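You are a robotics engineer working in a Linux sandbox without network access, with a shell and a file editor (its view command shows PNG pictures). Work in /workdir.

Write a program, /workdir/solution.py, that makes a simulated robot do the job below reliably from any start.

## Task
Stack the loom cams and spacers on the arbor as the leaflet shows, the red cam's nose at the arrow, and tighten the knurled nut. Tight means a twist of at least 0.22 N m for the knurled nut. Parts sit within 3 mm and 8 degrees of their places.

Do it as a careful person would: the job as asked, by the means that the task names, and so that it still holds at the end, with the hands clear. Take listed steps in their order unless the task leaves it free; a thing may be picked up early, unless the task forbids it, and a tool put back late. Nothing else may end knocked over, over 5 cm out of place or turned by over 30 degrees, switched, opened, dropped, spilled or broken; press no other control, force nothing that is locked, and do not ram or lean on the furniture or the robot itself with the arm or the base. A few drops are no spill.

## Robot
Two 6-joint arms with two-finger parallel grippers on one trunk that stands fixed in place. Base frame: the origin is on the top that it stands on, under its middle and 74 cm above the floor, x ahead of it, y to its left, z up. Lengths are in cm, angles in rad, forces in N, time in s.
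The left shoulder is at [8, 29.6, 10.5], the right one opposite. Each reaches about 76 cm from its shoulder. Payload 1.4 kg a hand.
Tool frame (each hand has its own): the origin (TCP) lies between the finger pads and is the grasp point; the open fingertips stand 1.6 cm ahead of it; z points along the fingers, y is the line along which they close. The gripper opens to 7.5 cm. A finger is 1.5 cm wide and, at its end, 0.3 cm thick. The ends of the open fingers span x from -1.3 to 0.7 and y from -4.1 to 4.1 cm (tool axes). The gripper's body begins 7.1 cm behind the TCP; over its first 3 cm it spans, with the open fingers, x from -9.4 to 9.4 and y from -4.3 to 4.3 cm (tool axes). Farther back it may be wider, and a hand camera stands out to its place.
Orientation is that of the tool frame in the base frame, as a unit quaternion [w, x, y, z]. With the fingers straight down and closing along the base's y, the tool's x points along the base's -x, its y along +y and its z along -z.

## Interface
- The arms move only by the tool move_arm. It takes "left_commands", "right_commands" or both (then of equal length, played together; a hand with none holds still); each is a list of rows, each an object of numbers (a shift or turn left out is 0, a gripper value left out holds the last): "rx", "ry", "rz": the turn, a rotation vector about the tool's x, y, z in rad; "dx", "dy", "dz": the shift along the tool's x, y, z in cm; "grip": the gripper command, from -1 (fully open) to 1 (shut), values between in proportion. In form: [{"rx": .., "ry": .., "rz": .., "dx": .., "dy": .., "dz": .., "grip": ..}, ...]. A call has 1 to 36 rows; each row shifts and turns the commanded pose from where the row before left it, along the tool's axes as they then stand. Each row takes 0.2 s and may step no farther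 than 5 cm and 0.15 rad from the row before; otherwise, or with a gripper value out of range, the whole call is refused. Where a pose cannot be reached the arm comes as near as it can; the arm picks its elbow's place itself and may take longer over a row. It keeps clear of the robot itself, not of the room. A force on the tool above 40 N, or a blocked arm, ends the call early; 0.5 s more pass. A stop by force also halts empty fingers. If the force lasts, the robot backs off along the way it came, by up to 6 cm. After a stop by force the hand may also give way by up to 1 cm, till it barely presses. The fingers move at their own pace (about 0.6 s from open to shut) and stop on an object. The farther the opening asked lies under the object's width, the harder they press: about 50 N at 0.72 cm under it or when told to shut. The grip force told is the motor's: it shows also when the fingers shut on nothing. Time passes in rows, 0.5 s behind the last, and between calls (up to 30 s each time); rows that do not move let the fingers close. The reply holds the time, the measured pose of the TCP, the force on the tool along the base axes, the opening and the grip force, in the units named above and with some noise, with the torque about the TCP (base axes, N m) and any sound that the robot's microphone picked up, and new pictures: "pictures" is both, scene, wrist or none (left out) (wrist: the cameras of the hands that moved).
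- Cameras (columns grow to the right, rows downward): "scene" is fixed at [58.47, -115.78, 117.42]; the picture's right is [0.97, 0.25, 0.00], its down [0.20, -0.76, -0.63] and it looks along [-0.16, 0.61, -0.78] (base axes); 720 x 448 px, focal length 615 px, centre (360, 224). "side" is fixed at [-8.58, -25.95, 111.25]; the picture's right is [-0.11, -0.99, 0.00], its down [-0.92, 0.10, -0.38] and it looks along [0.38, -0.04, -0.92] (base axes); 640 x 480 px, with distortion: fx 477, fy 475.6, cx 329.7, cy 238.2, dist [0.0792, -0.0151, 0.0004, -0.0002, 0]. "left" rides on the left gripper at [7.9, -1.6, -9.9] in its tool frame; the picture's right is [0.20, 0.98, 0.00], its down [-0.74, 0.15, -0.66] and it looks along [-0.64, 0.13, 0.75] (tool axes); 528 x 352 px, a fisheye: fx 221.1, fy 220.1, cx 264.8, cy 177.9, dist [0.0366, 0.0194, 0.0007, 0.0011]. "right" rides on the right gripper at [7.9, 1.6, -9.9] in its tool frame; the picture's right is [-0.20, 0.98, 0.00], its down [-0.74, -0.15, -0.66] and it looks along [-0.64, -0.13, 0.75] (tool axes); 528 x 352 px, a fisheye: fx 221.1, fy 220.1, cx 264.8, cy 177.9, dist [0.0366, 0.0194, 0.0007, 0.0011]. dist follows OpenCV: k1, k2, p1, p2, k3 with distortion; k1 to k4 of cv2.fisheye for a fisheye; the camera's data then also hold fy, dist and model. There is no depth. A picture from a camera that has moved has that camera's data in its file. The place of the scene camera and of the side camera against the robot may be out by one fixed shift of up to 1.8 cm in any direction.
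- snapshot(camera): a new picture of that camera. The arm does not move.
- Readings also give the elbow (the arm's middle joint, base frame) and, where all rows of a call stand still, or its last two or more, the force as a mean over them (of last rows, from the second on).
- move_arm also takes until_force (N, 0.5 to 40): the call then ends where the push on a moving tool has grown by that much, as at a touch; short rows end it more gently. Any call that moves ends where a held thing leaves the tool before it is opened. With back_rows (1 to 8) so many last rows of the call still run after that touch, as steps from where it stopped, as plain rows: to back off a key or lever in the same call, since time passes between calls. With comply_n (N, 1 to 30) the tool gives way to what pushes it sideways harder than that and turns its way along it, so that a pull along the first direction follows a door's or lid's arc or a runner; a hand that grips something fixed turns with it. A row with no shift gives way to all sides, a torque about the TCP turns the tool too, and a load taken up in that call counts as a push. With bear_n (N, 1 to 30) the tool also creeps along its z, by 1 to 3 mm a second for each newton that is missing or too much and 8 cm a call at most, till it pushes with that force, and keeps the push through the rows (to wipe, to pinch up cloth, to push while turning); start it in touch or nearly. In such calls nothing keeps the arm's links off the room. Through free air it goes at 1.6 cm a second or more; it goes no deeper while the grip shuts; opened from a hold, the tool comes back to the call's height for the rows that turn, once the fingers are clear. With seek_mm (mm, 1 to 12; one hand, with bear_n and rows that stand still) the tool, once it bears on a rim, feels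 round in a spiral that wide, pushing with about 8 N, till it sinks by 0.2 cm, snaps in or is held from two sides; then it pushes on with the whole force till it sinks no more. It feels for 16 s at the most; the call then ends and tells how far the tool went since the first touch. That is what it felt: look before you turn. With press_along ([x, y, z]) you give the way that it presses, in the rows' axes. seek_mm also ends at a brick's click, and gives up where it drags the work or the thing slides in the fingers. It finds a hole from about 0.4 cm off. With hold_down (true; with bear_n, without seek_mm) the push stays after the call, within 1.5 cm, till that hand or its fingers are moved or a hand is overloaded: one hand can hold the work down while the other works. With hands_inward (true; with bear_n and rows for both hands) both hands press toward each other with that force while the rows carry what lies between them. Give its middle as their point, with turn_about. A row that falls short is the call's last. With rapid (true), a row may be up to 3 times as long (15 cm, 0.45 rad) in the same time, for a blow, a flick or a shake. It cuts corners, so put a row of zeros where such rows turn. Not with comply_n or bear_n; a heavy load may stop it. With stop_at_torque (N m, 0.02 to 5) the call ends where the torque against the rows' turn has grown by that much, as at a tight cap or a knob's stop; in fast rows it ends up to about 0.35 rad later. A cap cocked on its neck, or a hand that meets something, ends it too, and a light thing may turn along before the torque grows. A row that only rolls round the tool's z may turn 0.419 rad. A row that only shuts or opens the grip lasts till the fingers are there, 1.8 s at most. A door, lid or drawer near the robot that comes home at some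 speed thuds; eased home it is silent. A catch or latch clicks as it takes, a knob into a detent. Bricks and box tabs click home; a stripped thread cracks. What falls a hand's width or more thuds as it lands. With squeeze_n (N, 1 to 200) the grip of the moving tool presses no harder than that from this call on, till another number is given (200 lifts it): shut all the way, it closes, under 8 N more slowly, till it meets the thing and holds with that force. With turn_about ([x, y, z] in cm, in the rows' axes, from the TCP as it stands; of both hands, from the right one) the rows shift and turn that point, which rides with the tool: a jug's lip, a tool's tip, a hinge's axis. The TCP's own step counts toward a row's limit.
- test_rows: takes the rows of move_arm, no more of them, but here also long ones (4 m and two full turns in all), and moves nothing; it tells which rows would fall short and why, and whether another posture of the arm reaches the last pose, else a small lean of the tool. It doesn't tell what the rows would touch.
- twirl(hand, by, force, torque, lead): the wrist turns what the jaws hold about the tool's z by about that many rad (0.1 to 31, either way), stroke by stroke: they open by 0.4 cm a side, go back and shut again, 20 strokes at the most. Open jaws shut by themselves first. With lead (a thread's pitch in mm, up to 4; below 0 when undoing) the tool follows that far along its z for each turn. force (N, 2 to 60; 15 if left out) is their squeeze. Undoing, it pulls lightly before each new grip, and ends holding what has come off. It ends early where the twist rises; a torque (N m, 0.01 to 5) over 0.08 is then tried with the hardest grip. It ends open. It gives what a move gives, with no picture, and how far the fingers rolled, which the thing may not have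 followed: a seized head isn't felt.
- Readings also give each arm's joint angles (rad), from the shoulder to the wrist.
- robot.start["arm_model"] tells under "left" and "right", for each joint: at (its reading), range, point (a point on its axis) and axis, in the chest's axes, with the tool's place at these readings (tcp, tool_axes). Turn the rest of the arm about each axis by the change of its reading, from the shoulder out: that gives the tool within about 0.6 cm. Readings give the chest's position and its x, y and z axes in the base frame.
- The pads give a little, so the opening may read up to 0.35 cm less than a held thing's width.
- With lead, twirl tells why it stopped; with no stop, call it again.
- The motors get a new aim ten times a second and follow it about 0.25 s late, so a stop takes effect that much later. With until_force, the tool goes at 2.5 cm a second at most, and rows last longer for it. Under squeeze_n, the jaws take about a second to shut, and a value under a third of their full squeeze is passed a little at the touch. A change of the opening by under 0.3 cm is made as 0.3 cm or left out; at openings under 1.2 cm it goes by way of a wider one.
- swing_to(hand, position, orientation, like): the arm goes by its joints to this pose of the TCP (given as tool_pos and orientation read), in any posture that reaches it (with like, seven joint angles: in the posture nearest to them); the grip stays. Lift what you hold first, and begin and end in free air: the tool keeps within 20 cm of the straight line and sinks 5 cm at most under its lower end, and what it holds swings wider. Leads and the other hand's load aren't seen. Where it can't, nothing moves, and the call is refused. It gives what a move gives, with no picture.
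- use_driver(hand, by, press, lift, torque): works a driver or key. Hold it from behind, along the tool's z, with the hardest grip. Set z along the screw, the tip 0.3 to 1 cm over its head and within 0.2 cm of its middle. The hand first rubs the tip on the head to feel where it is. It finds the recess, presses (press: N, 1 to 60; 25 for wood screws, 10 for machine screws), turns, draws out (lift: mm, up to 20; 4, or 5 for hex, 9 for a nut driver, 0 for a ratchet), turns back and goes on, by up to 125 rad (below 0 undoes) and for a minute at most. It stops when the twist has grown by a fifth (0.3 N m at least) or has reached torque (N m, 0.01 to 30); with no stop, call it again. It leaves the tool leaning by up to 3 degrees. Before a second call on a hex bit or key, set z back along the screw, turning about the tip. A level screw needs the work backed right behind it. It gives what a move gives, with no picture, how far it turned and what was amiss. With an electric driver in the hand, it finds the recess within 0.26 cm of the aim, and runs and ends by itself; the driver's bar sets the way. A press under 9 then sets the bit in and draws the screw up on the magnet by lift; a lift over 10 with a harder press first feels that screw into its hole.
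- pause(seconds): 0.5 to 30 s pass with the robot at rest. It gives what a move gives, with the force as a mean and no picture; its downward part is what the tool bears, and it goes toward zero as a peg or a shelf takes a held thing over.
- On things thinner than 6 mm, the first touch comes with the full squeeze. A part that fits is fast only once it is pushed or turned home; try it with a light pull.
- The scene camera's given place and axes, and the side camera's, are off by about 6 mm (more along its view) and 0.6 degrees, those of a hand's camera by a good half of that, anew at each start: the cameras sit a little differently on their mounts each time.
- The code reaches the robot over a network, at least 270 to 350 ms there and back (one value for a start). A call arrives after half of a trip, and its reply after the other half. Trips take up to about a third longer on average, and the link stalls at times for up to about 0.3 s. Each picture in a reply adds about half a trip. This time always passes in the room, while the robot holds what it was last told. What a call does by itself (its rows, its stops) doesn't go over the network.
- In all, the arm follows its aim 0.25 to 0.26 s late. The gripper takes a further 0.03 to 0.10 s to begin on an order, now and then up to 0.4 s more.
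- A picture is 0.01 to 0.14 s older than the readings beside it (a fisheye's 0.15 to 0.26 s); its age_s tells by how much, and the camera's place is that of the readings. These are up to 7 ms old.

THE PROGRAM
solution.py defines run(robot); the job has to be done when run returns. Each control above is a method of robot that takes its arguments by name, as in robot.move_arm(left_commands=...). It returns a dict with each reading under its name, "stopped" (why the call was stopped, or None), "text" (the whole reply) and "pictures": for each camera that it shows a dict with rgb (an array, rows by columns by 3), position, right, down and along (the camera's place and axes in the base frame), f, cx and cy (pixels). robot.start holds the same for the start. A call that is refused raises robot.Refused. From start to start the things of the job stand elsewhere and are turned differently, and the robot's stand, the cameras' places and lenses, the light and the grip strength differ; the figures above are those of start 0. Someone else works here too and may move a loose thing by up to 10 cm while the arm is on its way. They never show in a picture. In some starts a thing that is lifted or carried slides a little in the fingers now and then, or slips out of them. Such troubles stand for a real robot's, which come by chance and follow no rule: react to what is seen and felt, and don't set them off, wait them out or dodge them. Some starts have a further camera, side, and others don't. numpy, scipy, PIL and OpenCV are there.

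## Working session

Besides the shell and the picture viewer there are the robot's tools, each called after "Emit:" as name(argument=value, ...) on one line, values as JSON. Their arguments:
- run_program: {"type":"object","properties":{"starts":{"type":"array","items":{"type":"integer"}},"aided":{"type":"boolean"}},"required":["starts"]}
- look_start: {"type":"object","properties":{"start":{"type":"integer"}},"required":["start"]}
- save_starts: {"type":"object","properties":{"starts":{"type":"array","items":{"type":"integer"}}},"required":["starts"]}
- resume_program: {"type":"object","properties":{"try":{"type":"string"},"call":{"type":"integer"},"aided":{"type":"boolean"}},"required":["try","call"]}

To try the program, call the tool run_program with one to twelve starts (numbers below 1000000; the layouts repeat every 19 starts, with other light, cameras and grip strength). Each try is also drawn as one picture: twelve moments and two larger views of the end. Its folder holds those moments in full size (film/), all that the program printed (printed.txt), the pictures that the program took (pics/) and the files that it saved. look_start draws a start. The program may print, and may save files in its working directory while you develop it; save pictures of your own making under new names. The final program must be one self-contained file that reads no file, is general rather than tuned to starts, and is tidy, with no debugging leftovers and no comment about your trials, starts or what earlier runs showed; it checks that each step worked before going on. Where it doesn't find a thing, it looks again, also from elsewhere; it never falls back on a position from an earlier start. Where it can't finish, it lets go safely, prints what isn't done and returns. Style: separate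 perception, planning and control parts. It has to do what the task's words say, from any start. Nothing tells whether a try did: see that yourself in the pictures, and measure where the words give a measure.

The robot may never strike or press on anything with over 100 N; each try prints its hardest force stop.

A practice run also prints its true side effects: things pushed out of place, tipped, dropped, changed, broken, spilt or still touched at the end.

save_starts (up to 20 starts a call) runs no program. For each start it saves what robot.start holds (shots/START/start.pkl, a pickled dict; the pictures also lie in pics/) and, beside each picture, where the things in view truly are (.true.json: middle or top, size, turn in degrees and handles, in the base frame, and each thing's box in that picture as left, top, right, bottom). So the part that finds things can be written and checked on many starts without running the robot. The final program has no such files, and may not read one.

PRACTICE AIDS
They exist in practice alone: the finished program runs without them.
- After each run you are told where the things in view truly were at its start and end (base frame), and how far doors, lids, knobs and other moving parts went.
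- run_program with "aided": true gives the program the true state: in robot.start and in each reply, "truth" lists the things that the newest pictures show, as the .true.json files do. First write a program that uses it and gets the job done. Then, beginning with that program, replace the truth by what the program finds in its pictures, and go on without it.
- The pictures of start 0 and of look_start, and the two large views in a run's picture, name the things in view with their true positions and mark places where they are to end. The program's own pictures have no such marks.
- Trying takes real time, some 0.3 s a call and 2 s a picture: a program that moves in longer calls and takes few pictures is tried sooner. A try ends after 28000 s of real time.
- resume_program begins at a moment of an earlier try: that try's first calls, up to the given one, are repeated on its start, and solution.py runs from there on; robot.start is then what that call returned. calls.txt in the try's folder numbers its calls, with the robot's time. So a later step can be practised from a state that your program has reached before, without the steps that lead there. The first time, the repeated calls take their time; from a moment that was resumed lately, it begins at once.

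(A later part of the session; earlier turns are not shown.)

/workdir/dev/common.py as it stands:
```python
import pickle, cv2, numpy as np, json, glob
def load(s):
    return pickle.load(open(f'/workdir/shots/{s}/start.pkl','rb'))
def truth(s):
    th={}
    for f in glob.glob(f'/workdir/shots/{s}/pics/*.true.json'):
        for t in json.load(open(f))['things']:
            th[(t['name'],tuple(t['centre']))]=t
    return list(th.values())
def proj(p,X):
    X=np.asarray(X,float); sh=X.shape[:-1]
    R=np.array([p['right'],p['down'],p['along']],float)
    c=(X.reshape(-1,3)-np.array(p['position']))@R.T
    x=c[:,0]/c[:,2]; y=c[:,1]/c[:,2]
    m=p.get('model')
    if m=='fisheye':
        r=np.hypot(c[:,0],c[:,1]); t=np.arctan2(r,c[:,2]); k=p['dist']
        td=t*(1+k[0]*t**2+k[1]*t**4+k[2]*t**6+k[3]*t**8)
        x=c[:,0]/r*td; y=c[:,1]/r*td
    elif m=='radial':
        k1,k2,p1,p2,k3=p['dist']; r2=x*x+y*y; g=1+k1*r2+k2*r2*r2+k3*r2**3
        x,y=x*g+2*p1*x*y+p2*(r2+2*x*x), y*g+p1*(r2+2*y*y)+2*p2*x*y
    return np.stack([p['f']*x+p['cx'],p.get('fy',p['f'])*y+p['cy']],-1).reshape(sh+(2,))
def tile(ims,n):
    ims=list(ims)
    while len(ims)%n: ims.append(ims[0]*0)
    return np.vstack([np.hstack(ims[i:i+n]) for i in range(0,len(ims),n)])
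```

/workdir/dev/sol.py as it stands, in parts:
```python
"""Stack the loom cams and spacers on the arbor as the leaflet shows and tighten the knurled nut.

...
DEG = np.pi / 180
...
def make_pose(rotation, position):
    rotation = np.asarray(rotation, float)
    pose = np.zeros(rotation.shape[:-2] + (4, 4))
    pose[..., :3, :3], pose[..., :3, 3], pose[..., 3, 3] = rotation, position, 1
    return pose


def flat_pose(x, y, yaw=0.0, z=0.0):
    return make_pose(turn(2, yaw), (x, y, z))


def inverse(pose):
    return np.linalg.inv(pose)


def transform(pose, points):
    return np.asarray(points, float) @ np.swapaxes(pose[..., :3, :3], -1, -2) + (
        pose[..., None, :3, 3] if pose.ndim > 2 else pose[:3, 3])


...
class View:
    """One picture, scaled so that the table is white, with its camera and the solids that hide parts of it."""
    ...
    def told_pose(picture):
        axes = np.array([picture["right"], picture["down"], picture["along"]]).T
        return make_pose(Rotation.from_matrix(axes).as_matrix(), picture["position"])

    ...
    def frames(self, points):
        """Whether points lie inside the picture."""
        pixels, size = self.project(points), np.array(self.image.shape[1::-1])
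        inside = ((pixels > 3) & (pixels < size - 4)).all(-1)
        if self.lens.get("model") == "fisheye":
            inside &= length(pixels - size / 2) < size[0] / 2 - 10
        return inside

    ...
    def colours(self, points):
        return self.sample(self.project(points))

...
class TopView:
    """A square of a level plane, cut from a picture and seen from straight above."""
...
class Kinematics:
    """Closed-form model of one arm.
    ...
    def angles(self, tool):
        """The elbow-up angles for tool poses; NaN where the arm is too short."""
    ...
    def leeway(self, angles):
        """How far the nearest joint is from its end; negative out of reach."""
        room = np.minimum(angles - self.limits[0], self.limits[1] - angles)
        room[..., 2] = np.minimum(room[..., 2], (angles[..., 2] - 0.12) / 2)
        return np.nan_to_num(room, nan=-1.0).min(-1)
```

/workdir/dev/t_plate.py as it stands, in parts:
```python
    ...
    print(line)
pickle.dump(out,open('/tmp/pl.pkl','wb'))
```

```bash
cd /workdir; export OMP_NUM_THREADS=1 OPENBLAS_NUM_THREADS=1; cat > /tmp/t.py <<'E'
import sys; sys.path.insert(0,'dev')
from common import *
ims=[]
for s,c in ((3,'scene'),(3,'side'),(16,'scene'),(16,'side'),(14,'scene'),(13,'scene')):
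    ims.append(cv2.resize(load(s)['pictures'][c]['rgb'][:,:,::-1],(720,448)))
cv2.imwrite('v/a.png',tile(ims,2))
for s in range(19):
    st=load(s); print(s,st['left_tool_pos'],st['right_tool_pos'],st['chest position'],st['pictures']['scene']['position'],st['pictures']['scene']['f'])
E
python /tmp/t.py
```

```text
0 [29.96, 24.33, 14.43] [18.74, -63.05, 11.52] [-0.01, -0.0, 10.48] [  58.47 -115.78  117.42] 615.4
1 [39.71, 29.36, 11.36] [39.83, -29.34, 12.16] [0.02, 0.0, 10.5] [-14.96 -55.62  76.69] 587.0
2 [39.84, 29.33, 13.68] [39.68, -29.35, 12.32] [-0.01, -0.0, 10.52] [-38.71  88.7   88.36] 615.4
3 [21.11, 61.55, 9.4] [29.91, -24.18, 12.36] [0.0, -0.01, 10.5] [55.88 96.7  74.35] 506.9
4 [39.82, 29.27, 11.32] [39.85, -29.31, 12.17] [0.02, -0.01, 10.49] [-95.01 -81.88 101.7 ] 615.4
5 [39.81, 29.29, 11.32] [39.84, -29.36, 12.12] [0.02, -0.01, 10.5] [-10.12  57.39  78.18] 574.0
6 [39.9, 29.55, 12.39] [31.03, -29.37, 18.08] [0.0, 0.01, 10.52] [  2.47 -31.49  93.84] 464.5
7 [39.74, 29.35, 11.28] [39.82, -29.3, 12.15] [0.0, 0.0, 10.51] [-39.22 109.85 144.75] 615.4
8 [39.71, 29.3, 11.33] [39.76, -29.35, 12.15] [-0.0, 0.02, 10.5] [-20.61 -39.7   92.23] 545.7
9 [39.77, 29.26, 11.19] [39.9, -29.41, 12.14] [0.01, -0.0, 10.49] [-39.42  99.94  83.21] 615.4
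10 [39.77, 29.26, 11.31] [39.8, -29.42, 12.13] [-0.0, 0.0, 10.49] [-52.45  88.69  90.79] 615.4
11 [39.74, 29.35, 11.33] [39.81, -29.42, 12.16] [0.01, 0.02, 10.5] [ -3.23 -58.82  82.76] 526.7
12 [39.88, 29.4, 11.24] [39.83, -29.45, 12.09] [-0.0, -0.0, 10.49] [ 34.28 -41.17  95.64] 495.6
13 [39.78, 29.27, 11.68] [29.86, -24.25, 12.42] [0.01, -0.01, 10.5] [-37.84 -13.48  78.32] 597.5
14 [39.8, 29.34, 11.37] [39.73, -29.35, 12.24] [-0.01, 0.0, 10.51] [-13.42  80.08  64.41] 542.7
15 [39.48, 29.36, 11.64] [39.88, -29.42, 12.32] [0.01, 0.0, 10.5] [ -5.66 -62.82 118.8 ] 615.4
16 [39.7, 29.36, 11.31] [39.79, -29.34, 12.13] [-0.01, -0.01, 10.48] [-22.24 107.35 151.03] 615.4
17 [39.73, 29.24, 11.27] [39.78, -29.35, 12.13] [-0.0, -0.01, 10.5] [-58.52 -53.37 155.65] 615.4
18 [39.81, 29.26, 11.32] [39.84, -29.32, 12.16] [-0.0, -0.0, 10.49] [-40.26 -76.93  99.38] 615.4
```

View /workdir/v/a.png

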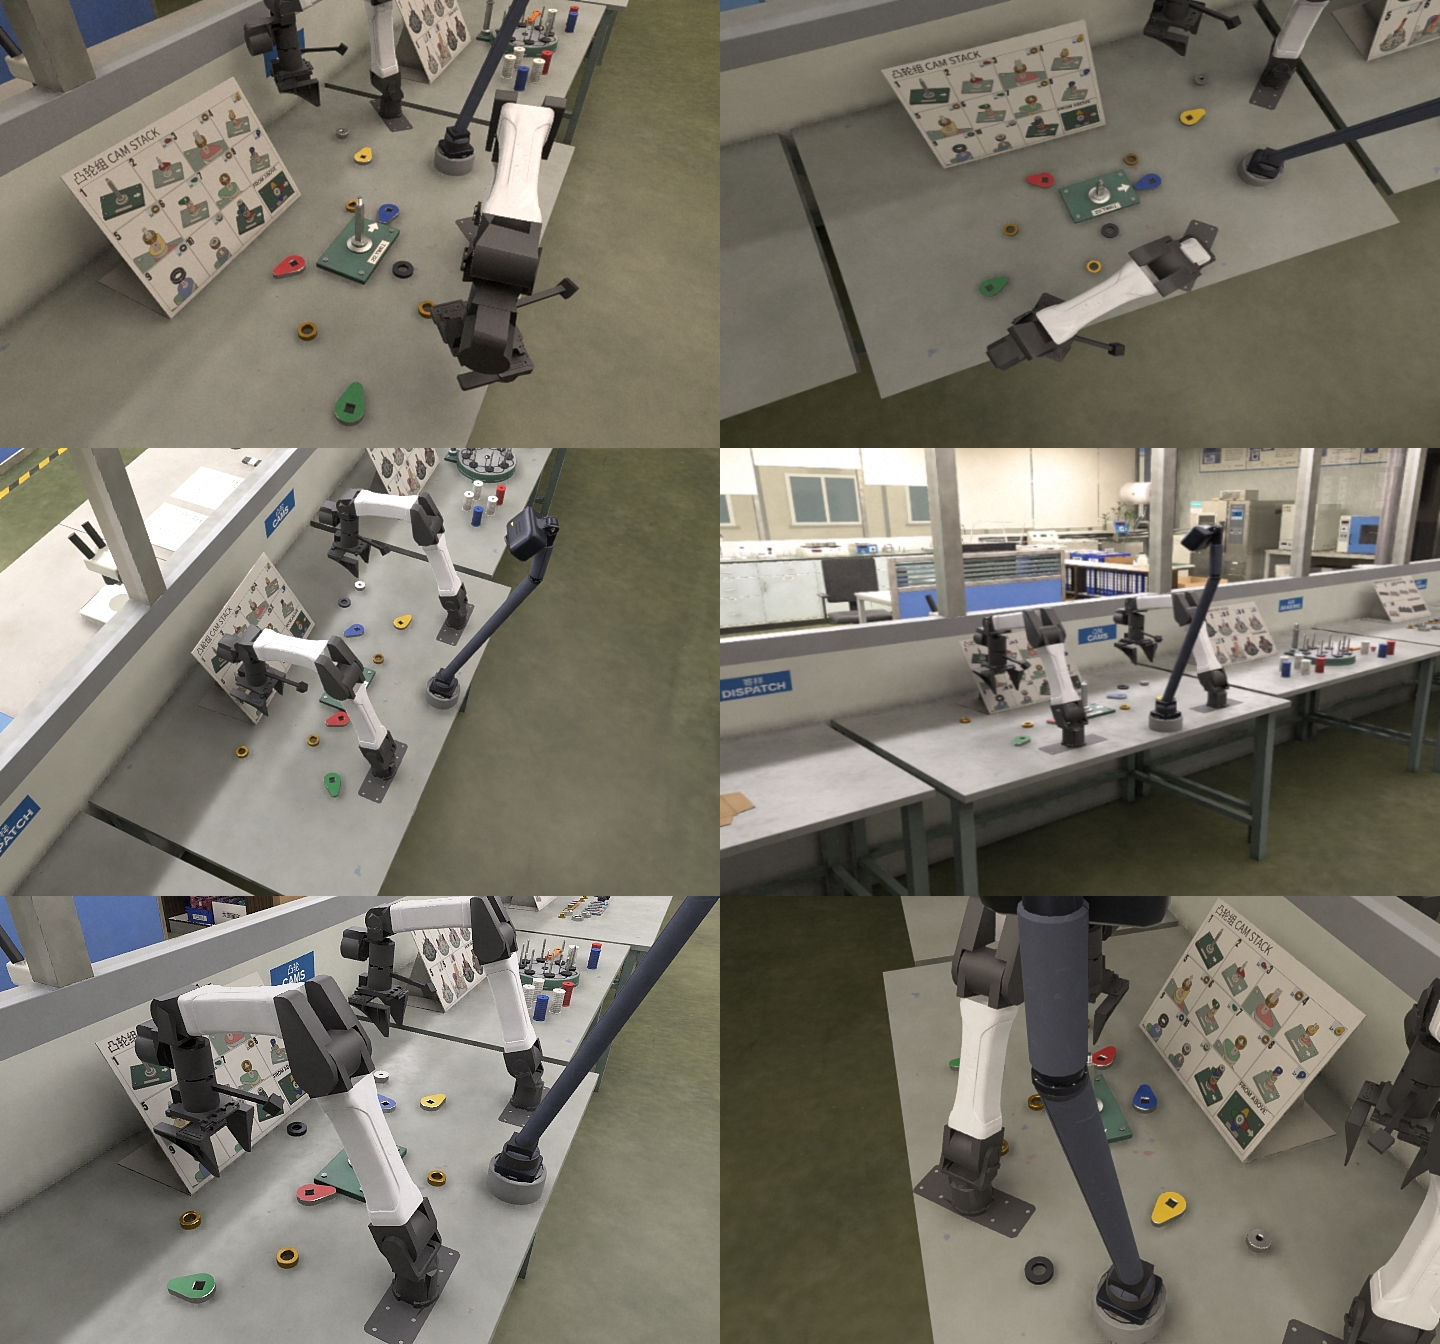

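```bash
cd /workdir; export OMP_NUM_THREADS=1 OPENBLAS_NUM_THREADS=1; cat > /tmp/t.py <<'E'
import sys; sys.path.insert(0,'dev')
from common import load,truth,tile
from sol import *
ims=[]
u,w=np.meshgrid(np.arange(-25,25,.125),np.arange(34,-4,-.125))
P=np.stack([u,-9.65+w*.5,w*.866],-1)
for s,c in ((0,'scene'),(0,'side'),(1,'scene'),(5,'scene'),(5,'side'),(6,'scene'),(7,'scene'),(12,'scene'),(16,'scene'),(17,'scene'),(1,'right'),(5,'left')):
    L=[t for t in truth(s) if 'leaflet' in t['name']][0]; Lp=flat_pose(*L['centre'][:2],L['yaw']*DEG)
    p=load(s)['pictures'][c]; v=View(p,View.told_pose(p),[],(25,0))
    im=np.clip(v.colours(transform(Lp,P))**(1/1.6)*150,0,255).astype(np.uint8)[:,:,::-1].copy(); cv2.putText(im,f'{s}{c}',(3,15),0,.5,(0,0,255)); ims.append(im)
cv2.imwrite('v/a.png',tile(ims,4))
st=load(5); K=Kinematics(st,'left'); print(K.limits/DEG)
for r in range(10,48,3):
    z=np.arange(8,22,.05); T=make_pose(np.tile(np.diag([-1.,1,-1]),(len(z),1,1)),np.c_[6+r-4.4+0*z,30+0*z,z]); print(r,z[K.leeway(K.angles(T))>0].max().round(2),end='; ')
E
python /tmp/t.py
```

```text
[[-173.00577352  -87.994918    -11.75971389  -74.24440159  -88.00280733
  -118.0029242 ]
 [ 147.99440416  118.00518175  161.24030869  101.75562801   87.99722227
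   117.9972457 ]]
10 12.05; 13 14.15; 16 15.7; 19 16.85; 22 17.55; 25 17.95; 28 17.95; 31 17.65; 34 16.95; 37 15.9; 40 14.4; 43 12.35; 46 9.6; 
```

View /workdir/v/a.png

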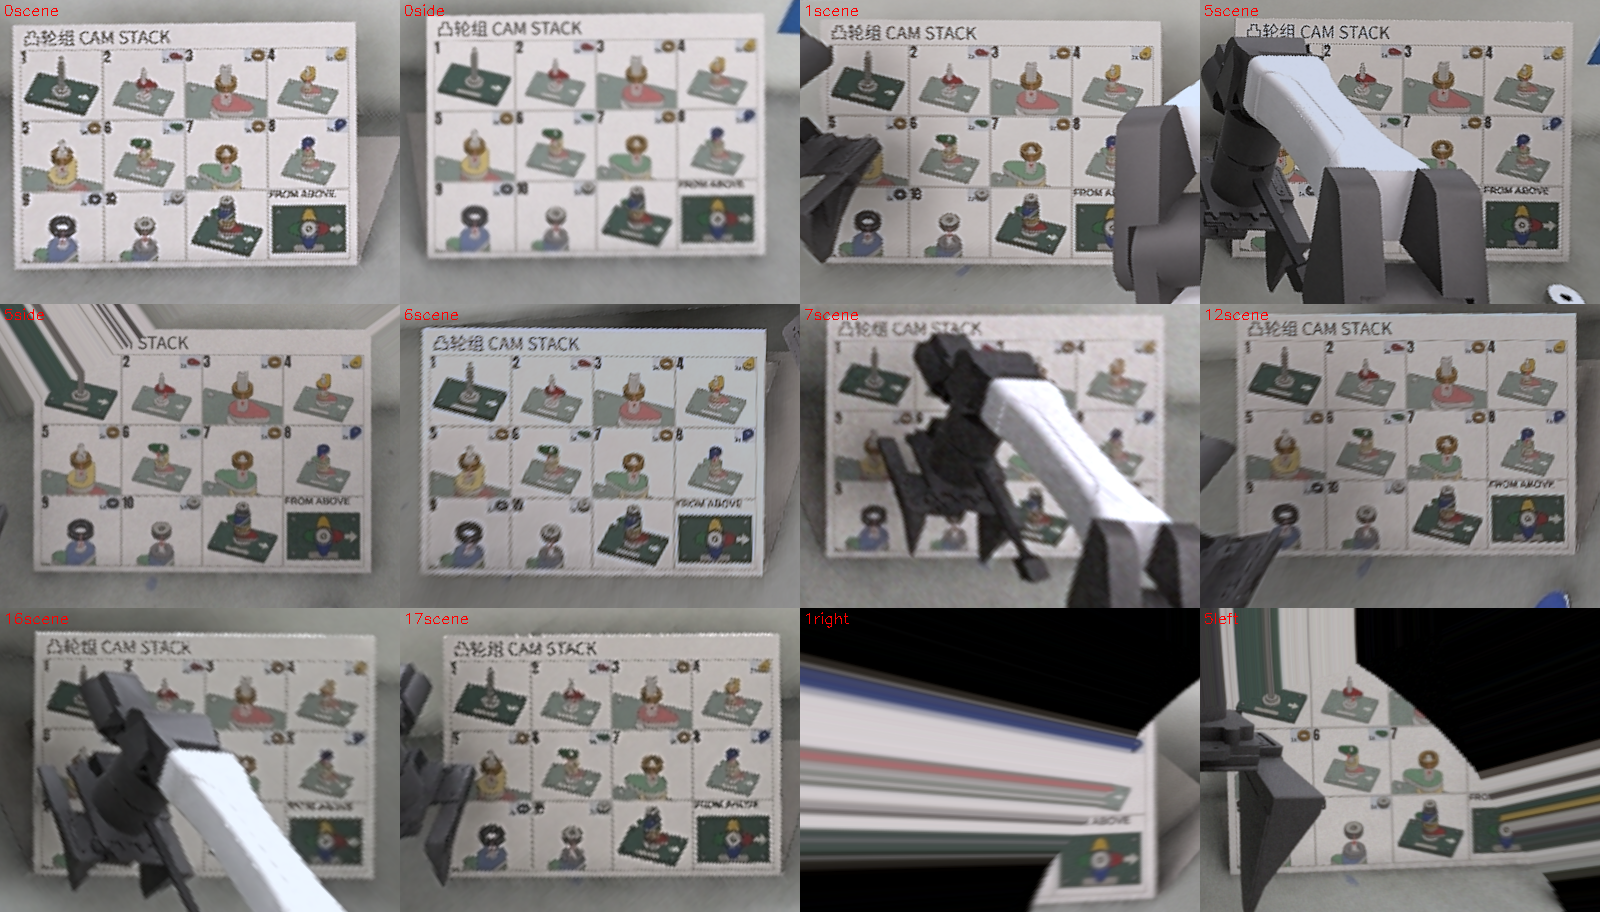

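```bash
cd /workdir; export OMP_NUM_THREADS=1 OPENBLAS_NUM_THREADS=1; cat > /tmp/t.py <<'E'
import sys,pickle; sys.path.insert(0,'dev')
from common import load,truth,tile
from sol import *
np.set_printoptions(precision=0,suppress=True,linewidth=220)
PL=pickle.load(open('/tmp/pl.pkl','rb'))
ims=[]; A=[]
for s in range(19):
    c=max(('scene','side'),key=lambda c:PL[s,c].support)
    if PL[s,c].support<.5: continue
    P=PL[s,c].pose; X=transform(inverse(P),[t['centre'] for t in truth(s) if 'leaf' not in t['name']]); A.append(X)
    if s in(0,1,6,13,12,5):
        p=load(s)['pictures'][c]; v=View(p,View.told_pose(p),[],(25,0))
        x,y=np.meshgrid(np.arange(-65,65,.25),np.arange(55,-40,-.25)); G=transform(P,np.stack([x,y,0*x],-1))
        im=np.clip((v.colours(G)*v.frames(G)[...,None])**(1/1.6)*150,0,255).astype(np.uint8)[:,:,::-1].copy()
        for yy in (-30,-20,30,40,50): im[int((55-yy)*4),::4]=(0,0,255)
        cv2.putText(im,f'{s}{c}',(3,15),0,.5,(0,0,255)); ims.append(im)
cv2.imwrite('v/a.png',tile(ims,3)); A=np.vstack(A); print(A.min(0),A.max(0),np.sort(A[:,1])[-10:])
# leaflet template
u,w=np.meshgrid(np.arange(-25,25,.125),np.arange(34,-4,-.125)); P=np.stack([u,-9.65+w*.5,w*.866],-1)
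L=[t for t in truth(12) if 'leaflet' in t['name']][0]; Lp=flat_pose(*L['centre'][:2],L['yaw']*DEG)
L=[t for t in truth(0) if 'leaflet' in t['name']][0]; Lp=flat_pose(*L['centre'][:2],L['yaw']*DEG)
p=load(0)['pictures']['side']; v=View(p,View.told_pose(p),[],(25,0)); im=v.colours(transform(Lp,P))**(1/1.6)
H=cv2.getPerspectiveTransform(np.float32([(428-400,14),(765-400,14),(767-400,255),(427-400,258)]),np.float32([(0,0),(336,0),(336,240),(0,240)]))
im=cv2.warpPerspective(im,H,(336,240),borderMode=cv2.BORDER_REPLICATE); cv2.imwrite('v/b.png',np.clip(im[:,:,::-1]*150,0,255))
g=im.mean(2); g=g/np.percentile(g,85); g=cv2.resize(g,(21,15),interpolation=cv2.INTER_AREA); d=np.clip((1-g)*13,0,9).astype(int)
for r in d: print(''.join(map(str,r)))
E
python /tmp/t.py
```

```text
[-42. -22.   0.] [43. 24.  1.] [17. 17. 18. 18. 18. 18. 19. 19. 23. 24.]
011111111100000000000
101112000110001200000
001001000110001200011
056420032010320003200
276760344224542034420
002430123134444202310
200034000230003400032
001100041000110003100
104300243101430015310
344310234114430023410
322144100221210122210
101011000100630265561
006500032006763387772
014400033016675387782
244311343111232232231[ WARN:0@0.658] global loadsave.cpp:1063 imwrite_ Unsupported depth image for selected encoder is fallbacked to CV_8U.
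```

View /workdir/v/a.png

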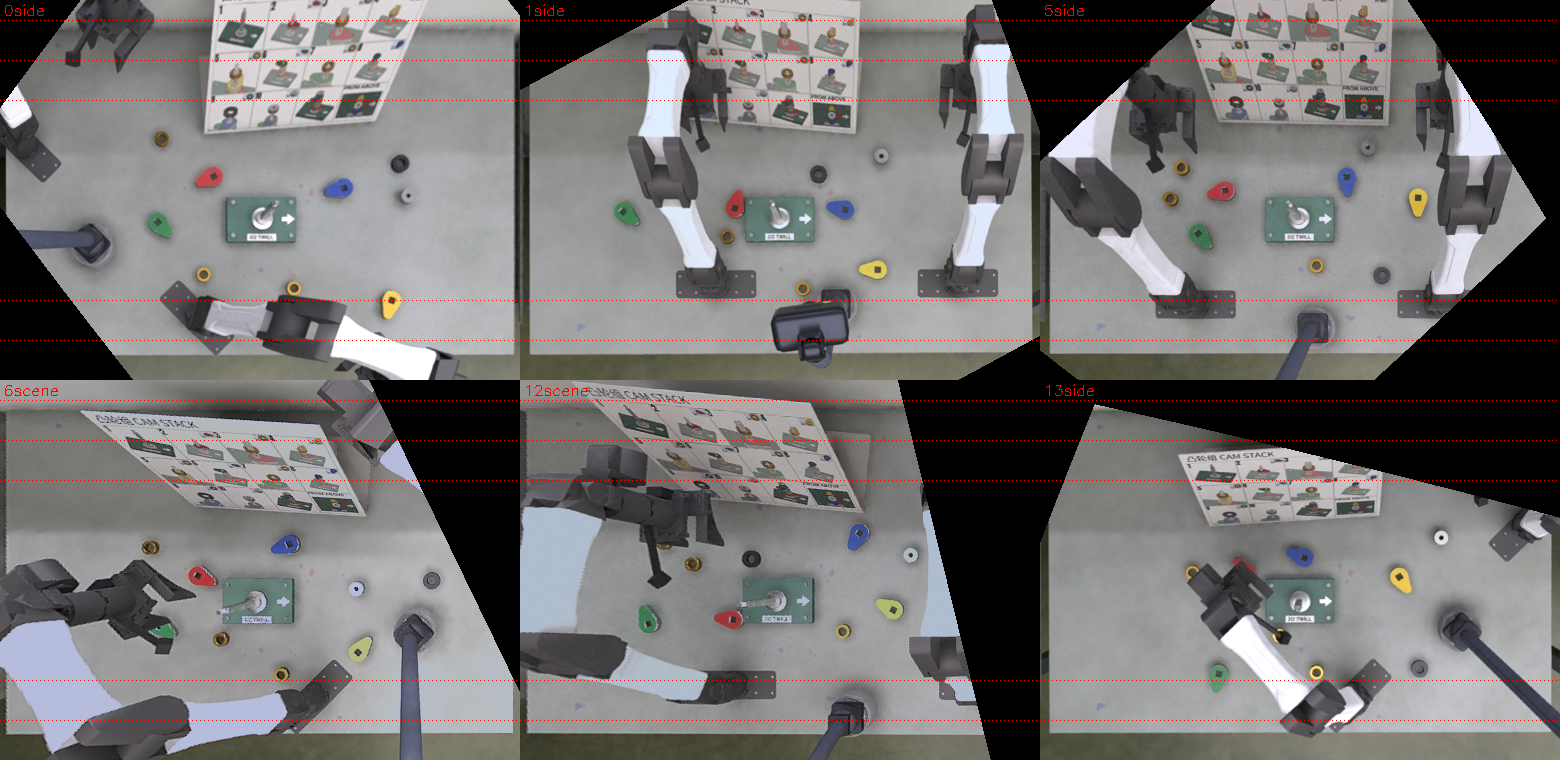

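```bash
cd /workdir; export OMP_NUM_THREADS=1 OPENBLAS_NUM_THREADS=1; cat > /tmp/t.py <<'E'
import sys,pickle; sys.path.insert(0,'dev')
from common import load,truth,tile
from sol import *
import matplotlib; matplotlib.use('Agg'); import matplotlib.pyplot as plt
PL=pickle.load(open('/tmp/pl.pkl','rb'))
R=[];crops=[]
for s in range(19):
  for c in('scene','side','left','right'):
    st=load(s); p=st['pictures'][c]; v=View(p,View.told_pose(p),[],(25,0) if c[0]=='s' else st[c+'_tool_pos'])
    for t in truth(s)+([dict(name='plate',centre=PL[s,c].pose[:3,3])] if (s,c) in PL and PL[s,c].support>.5 else []):
        if not v.frames(np.array(t['centre'])): continue
        top=TopView(v,t['centre'],4,1.2,.2)
        if t['name']=='knurled nut' and c[0]=='s': crops.append(cv2.resize(np.clip(TopView(v,t['centre'],6,1.2,.1).image[:,:,::-1]**(1/1.6)*150,0,255).astype(np.uint8),(150,150)))
        if t['name'] not in('loom cam','cam spacer','plate'): continue
        hsv=cv2.cvtColor(top.image,cv2.COLOR_RGB2HSV).reshape(-1,3); ch=hsv[:,1]*hsv[:,2]/(hsv[:,2]+.1); k=np.argsort(-ch)[:dict(plate=600).get(t['name'],120)]
        col=np.median(top.image.reshape(-1,3)[k],0); h=cv2.cvtColor(col[None,None],cv2.COLOR_RGB2HSV)[0,0]
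        R.append((t['name'],*h,c))
f,ax=plt.subplots(2,1,figsize=(14,9))
for n,m in(('loom cam','o'),('cam spacer','x'),('plate','+')):
    A=np.array([r[1:4] for r in R if r[0]==n]); hh=(A[:,0]+40)%360-40; ax[0].plot(hh,A[:,1],m); ax[1].plot(hh,A[:,2],m)
ax[0].grid();ax[1].grid(); plt.tight_layout(); plt.savefig('v/a.png',dpi=90); cv2.imwrite('v/b.png',tile(crops,10))
E
python /tmp/t.py
```

```text
Traceback (most recent call last):
  File "/tmp/t.py", line 4, in <module>
    import matplotlib; matplotlib.use('Agg'); import matplotlib.pyplot as plt
    ^^^^^^^^^^^^^^^^^
ModuleNotFoundError: No module named 'matplotlib'
```

View /workdir/v/a.png

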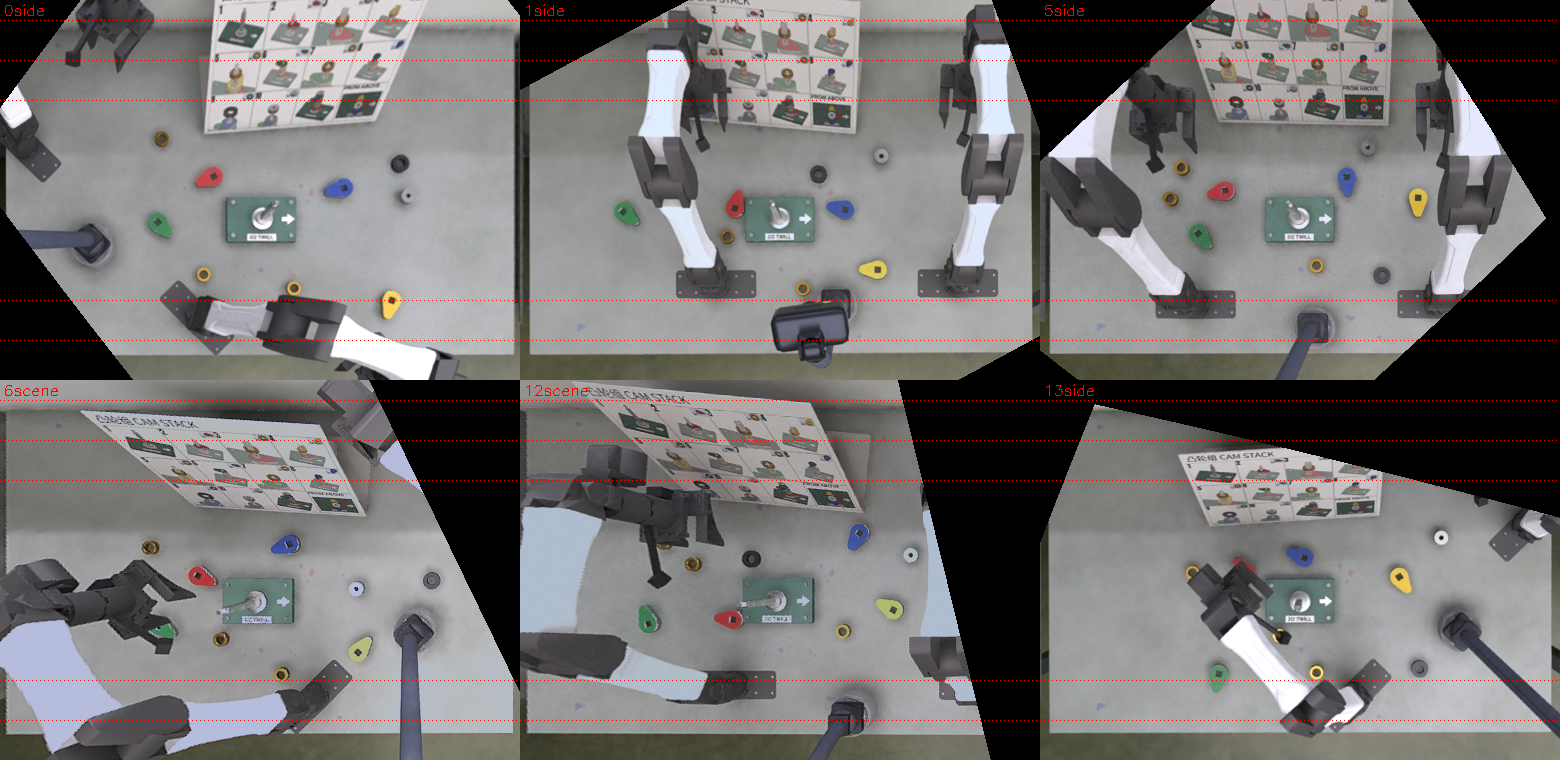

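View /workdir/v/b.png

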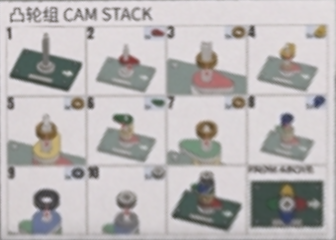

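```bash
cd /workdir; export OMP_NUM_THREADS=1 OPENBLAS_NUM_THREADS=1; python - <<'E'
s=open('/tmp/t.py').read().replace("import matplotlib; matplotlib.use('Agg'); import matplotlib.pyplot as plt\n","")
s=s[:s.index('f,ax=')]+'''
np.set_printoptions(precision=2,suppress=True,linewidth=220)
for n,rs in(('loom cam',((-30,20),(20,90),(90,180),(180,280))),('cam spacer',((10,90),)),('plate',((90,200),))):
    A=np.array([r[1:4] for r in R if r[0]==n]); A[:,0]=(A[:,0]+40)%360-40
    for a,b in rs:
        B=A[(A[:,0]>a)&(A[:,0]<b)&(A[:,1]>.38)]; print(n,len(B),*[np.percentile(B[:,i],[0,5,25,50,75,95,100]) for i in range(3)])
cv2.imwrite('v/b.png',tile(crops,10))
'''
exec(s)
E
```

```text
loom cam 47 [-4.83 -3.02 -2.1  -1.74 -1.3  -1.08 -0.61] [0.6  0.68 0.76 0.8  0.83 0.84 0.85] [0.85 1.13 1.28 1.38 1.51 2.05 2.78]
loom cam 39 [40.61 41.59 42.43 43.58 47.99 62.43 69.2 ] [0.51 0.63 0.77 0.82 0.85 0.88 0.88] [1.41 1.47 1.79 1.95 2.17 2.39 2.49]
loom cam 40 [134.5  135.42 136.22 137.34 138.16 140.52 152.17] [0.41 0.48 0.61 0.66 0.69 0.71 0.72] [0.65 0.69 0.76 0.81 0.88 1.06 1.57]
loom cam 48 [228.81 229.58 229.85 230.21 230.49 231.2  234.41] [0.56 0.66 0.72 0.77 0.81 0.83 0.84] [0.89 0.98 1.13 1.26 1.4  1.87 2.16]
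cam spacer 130 [26.89 33.22 34.78 35.83 36.86 39.31 46.74] [0.41 0.65 0.73 0.76 0.83 0.9  0.93] [0.28 0.34 0.53 0.71 1.05 1.54 2.24]Traceback (most recent call last):
  File "<stdin>", line 10, in <module>
  File "<string>", line 22, in <module>
    return _quantile_unchecked(
        a, q, axis, out, overwrite_input, method, keepdims, weights)
    return _ureduce(a,
                    func=_quantile_ureduce_func,
    ...<5 lines>...
                    overwrite_input=overwrite_input,
                    method=method)
    r = func(a, **kwargs)
    result = _quantile(arr,
                       quantiles=q,
    ...<2 lines>...
                       out=out,
                       weights=wgt)
    slices_having_nans = np.isnan(arr[-1, ...])
                                  ~~~^^^^^^^^^
IndexError: index -1 is out of bounds for axis 0 with size 0
```

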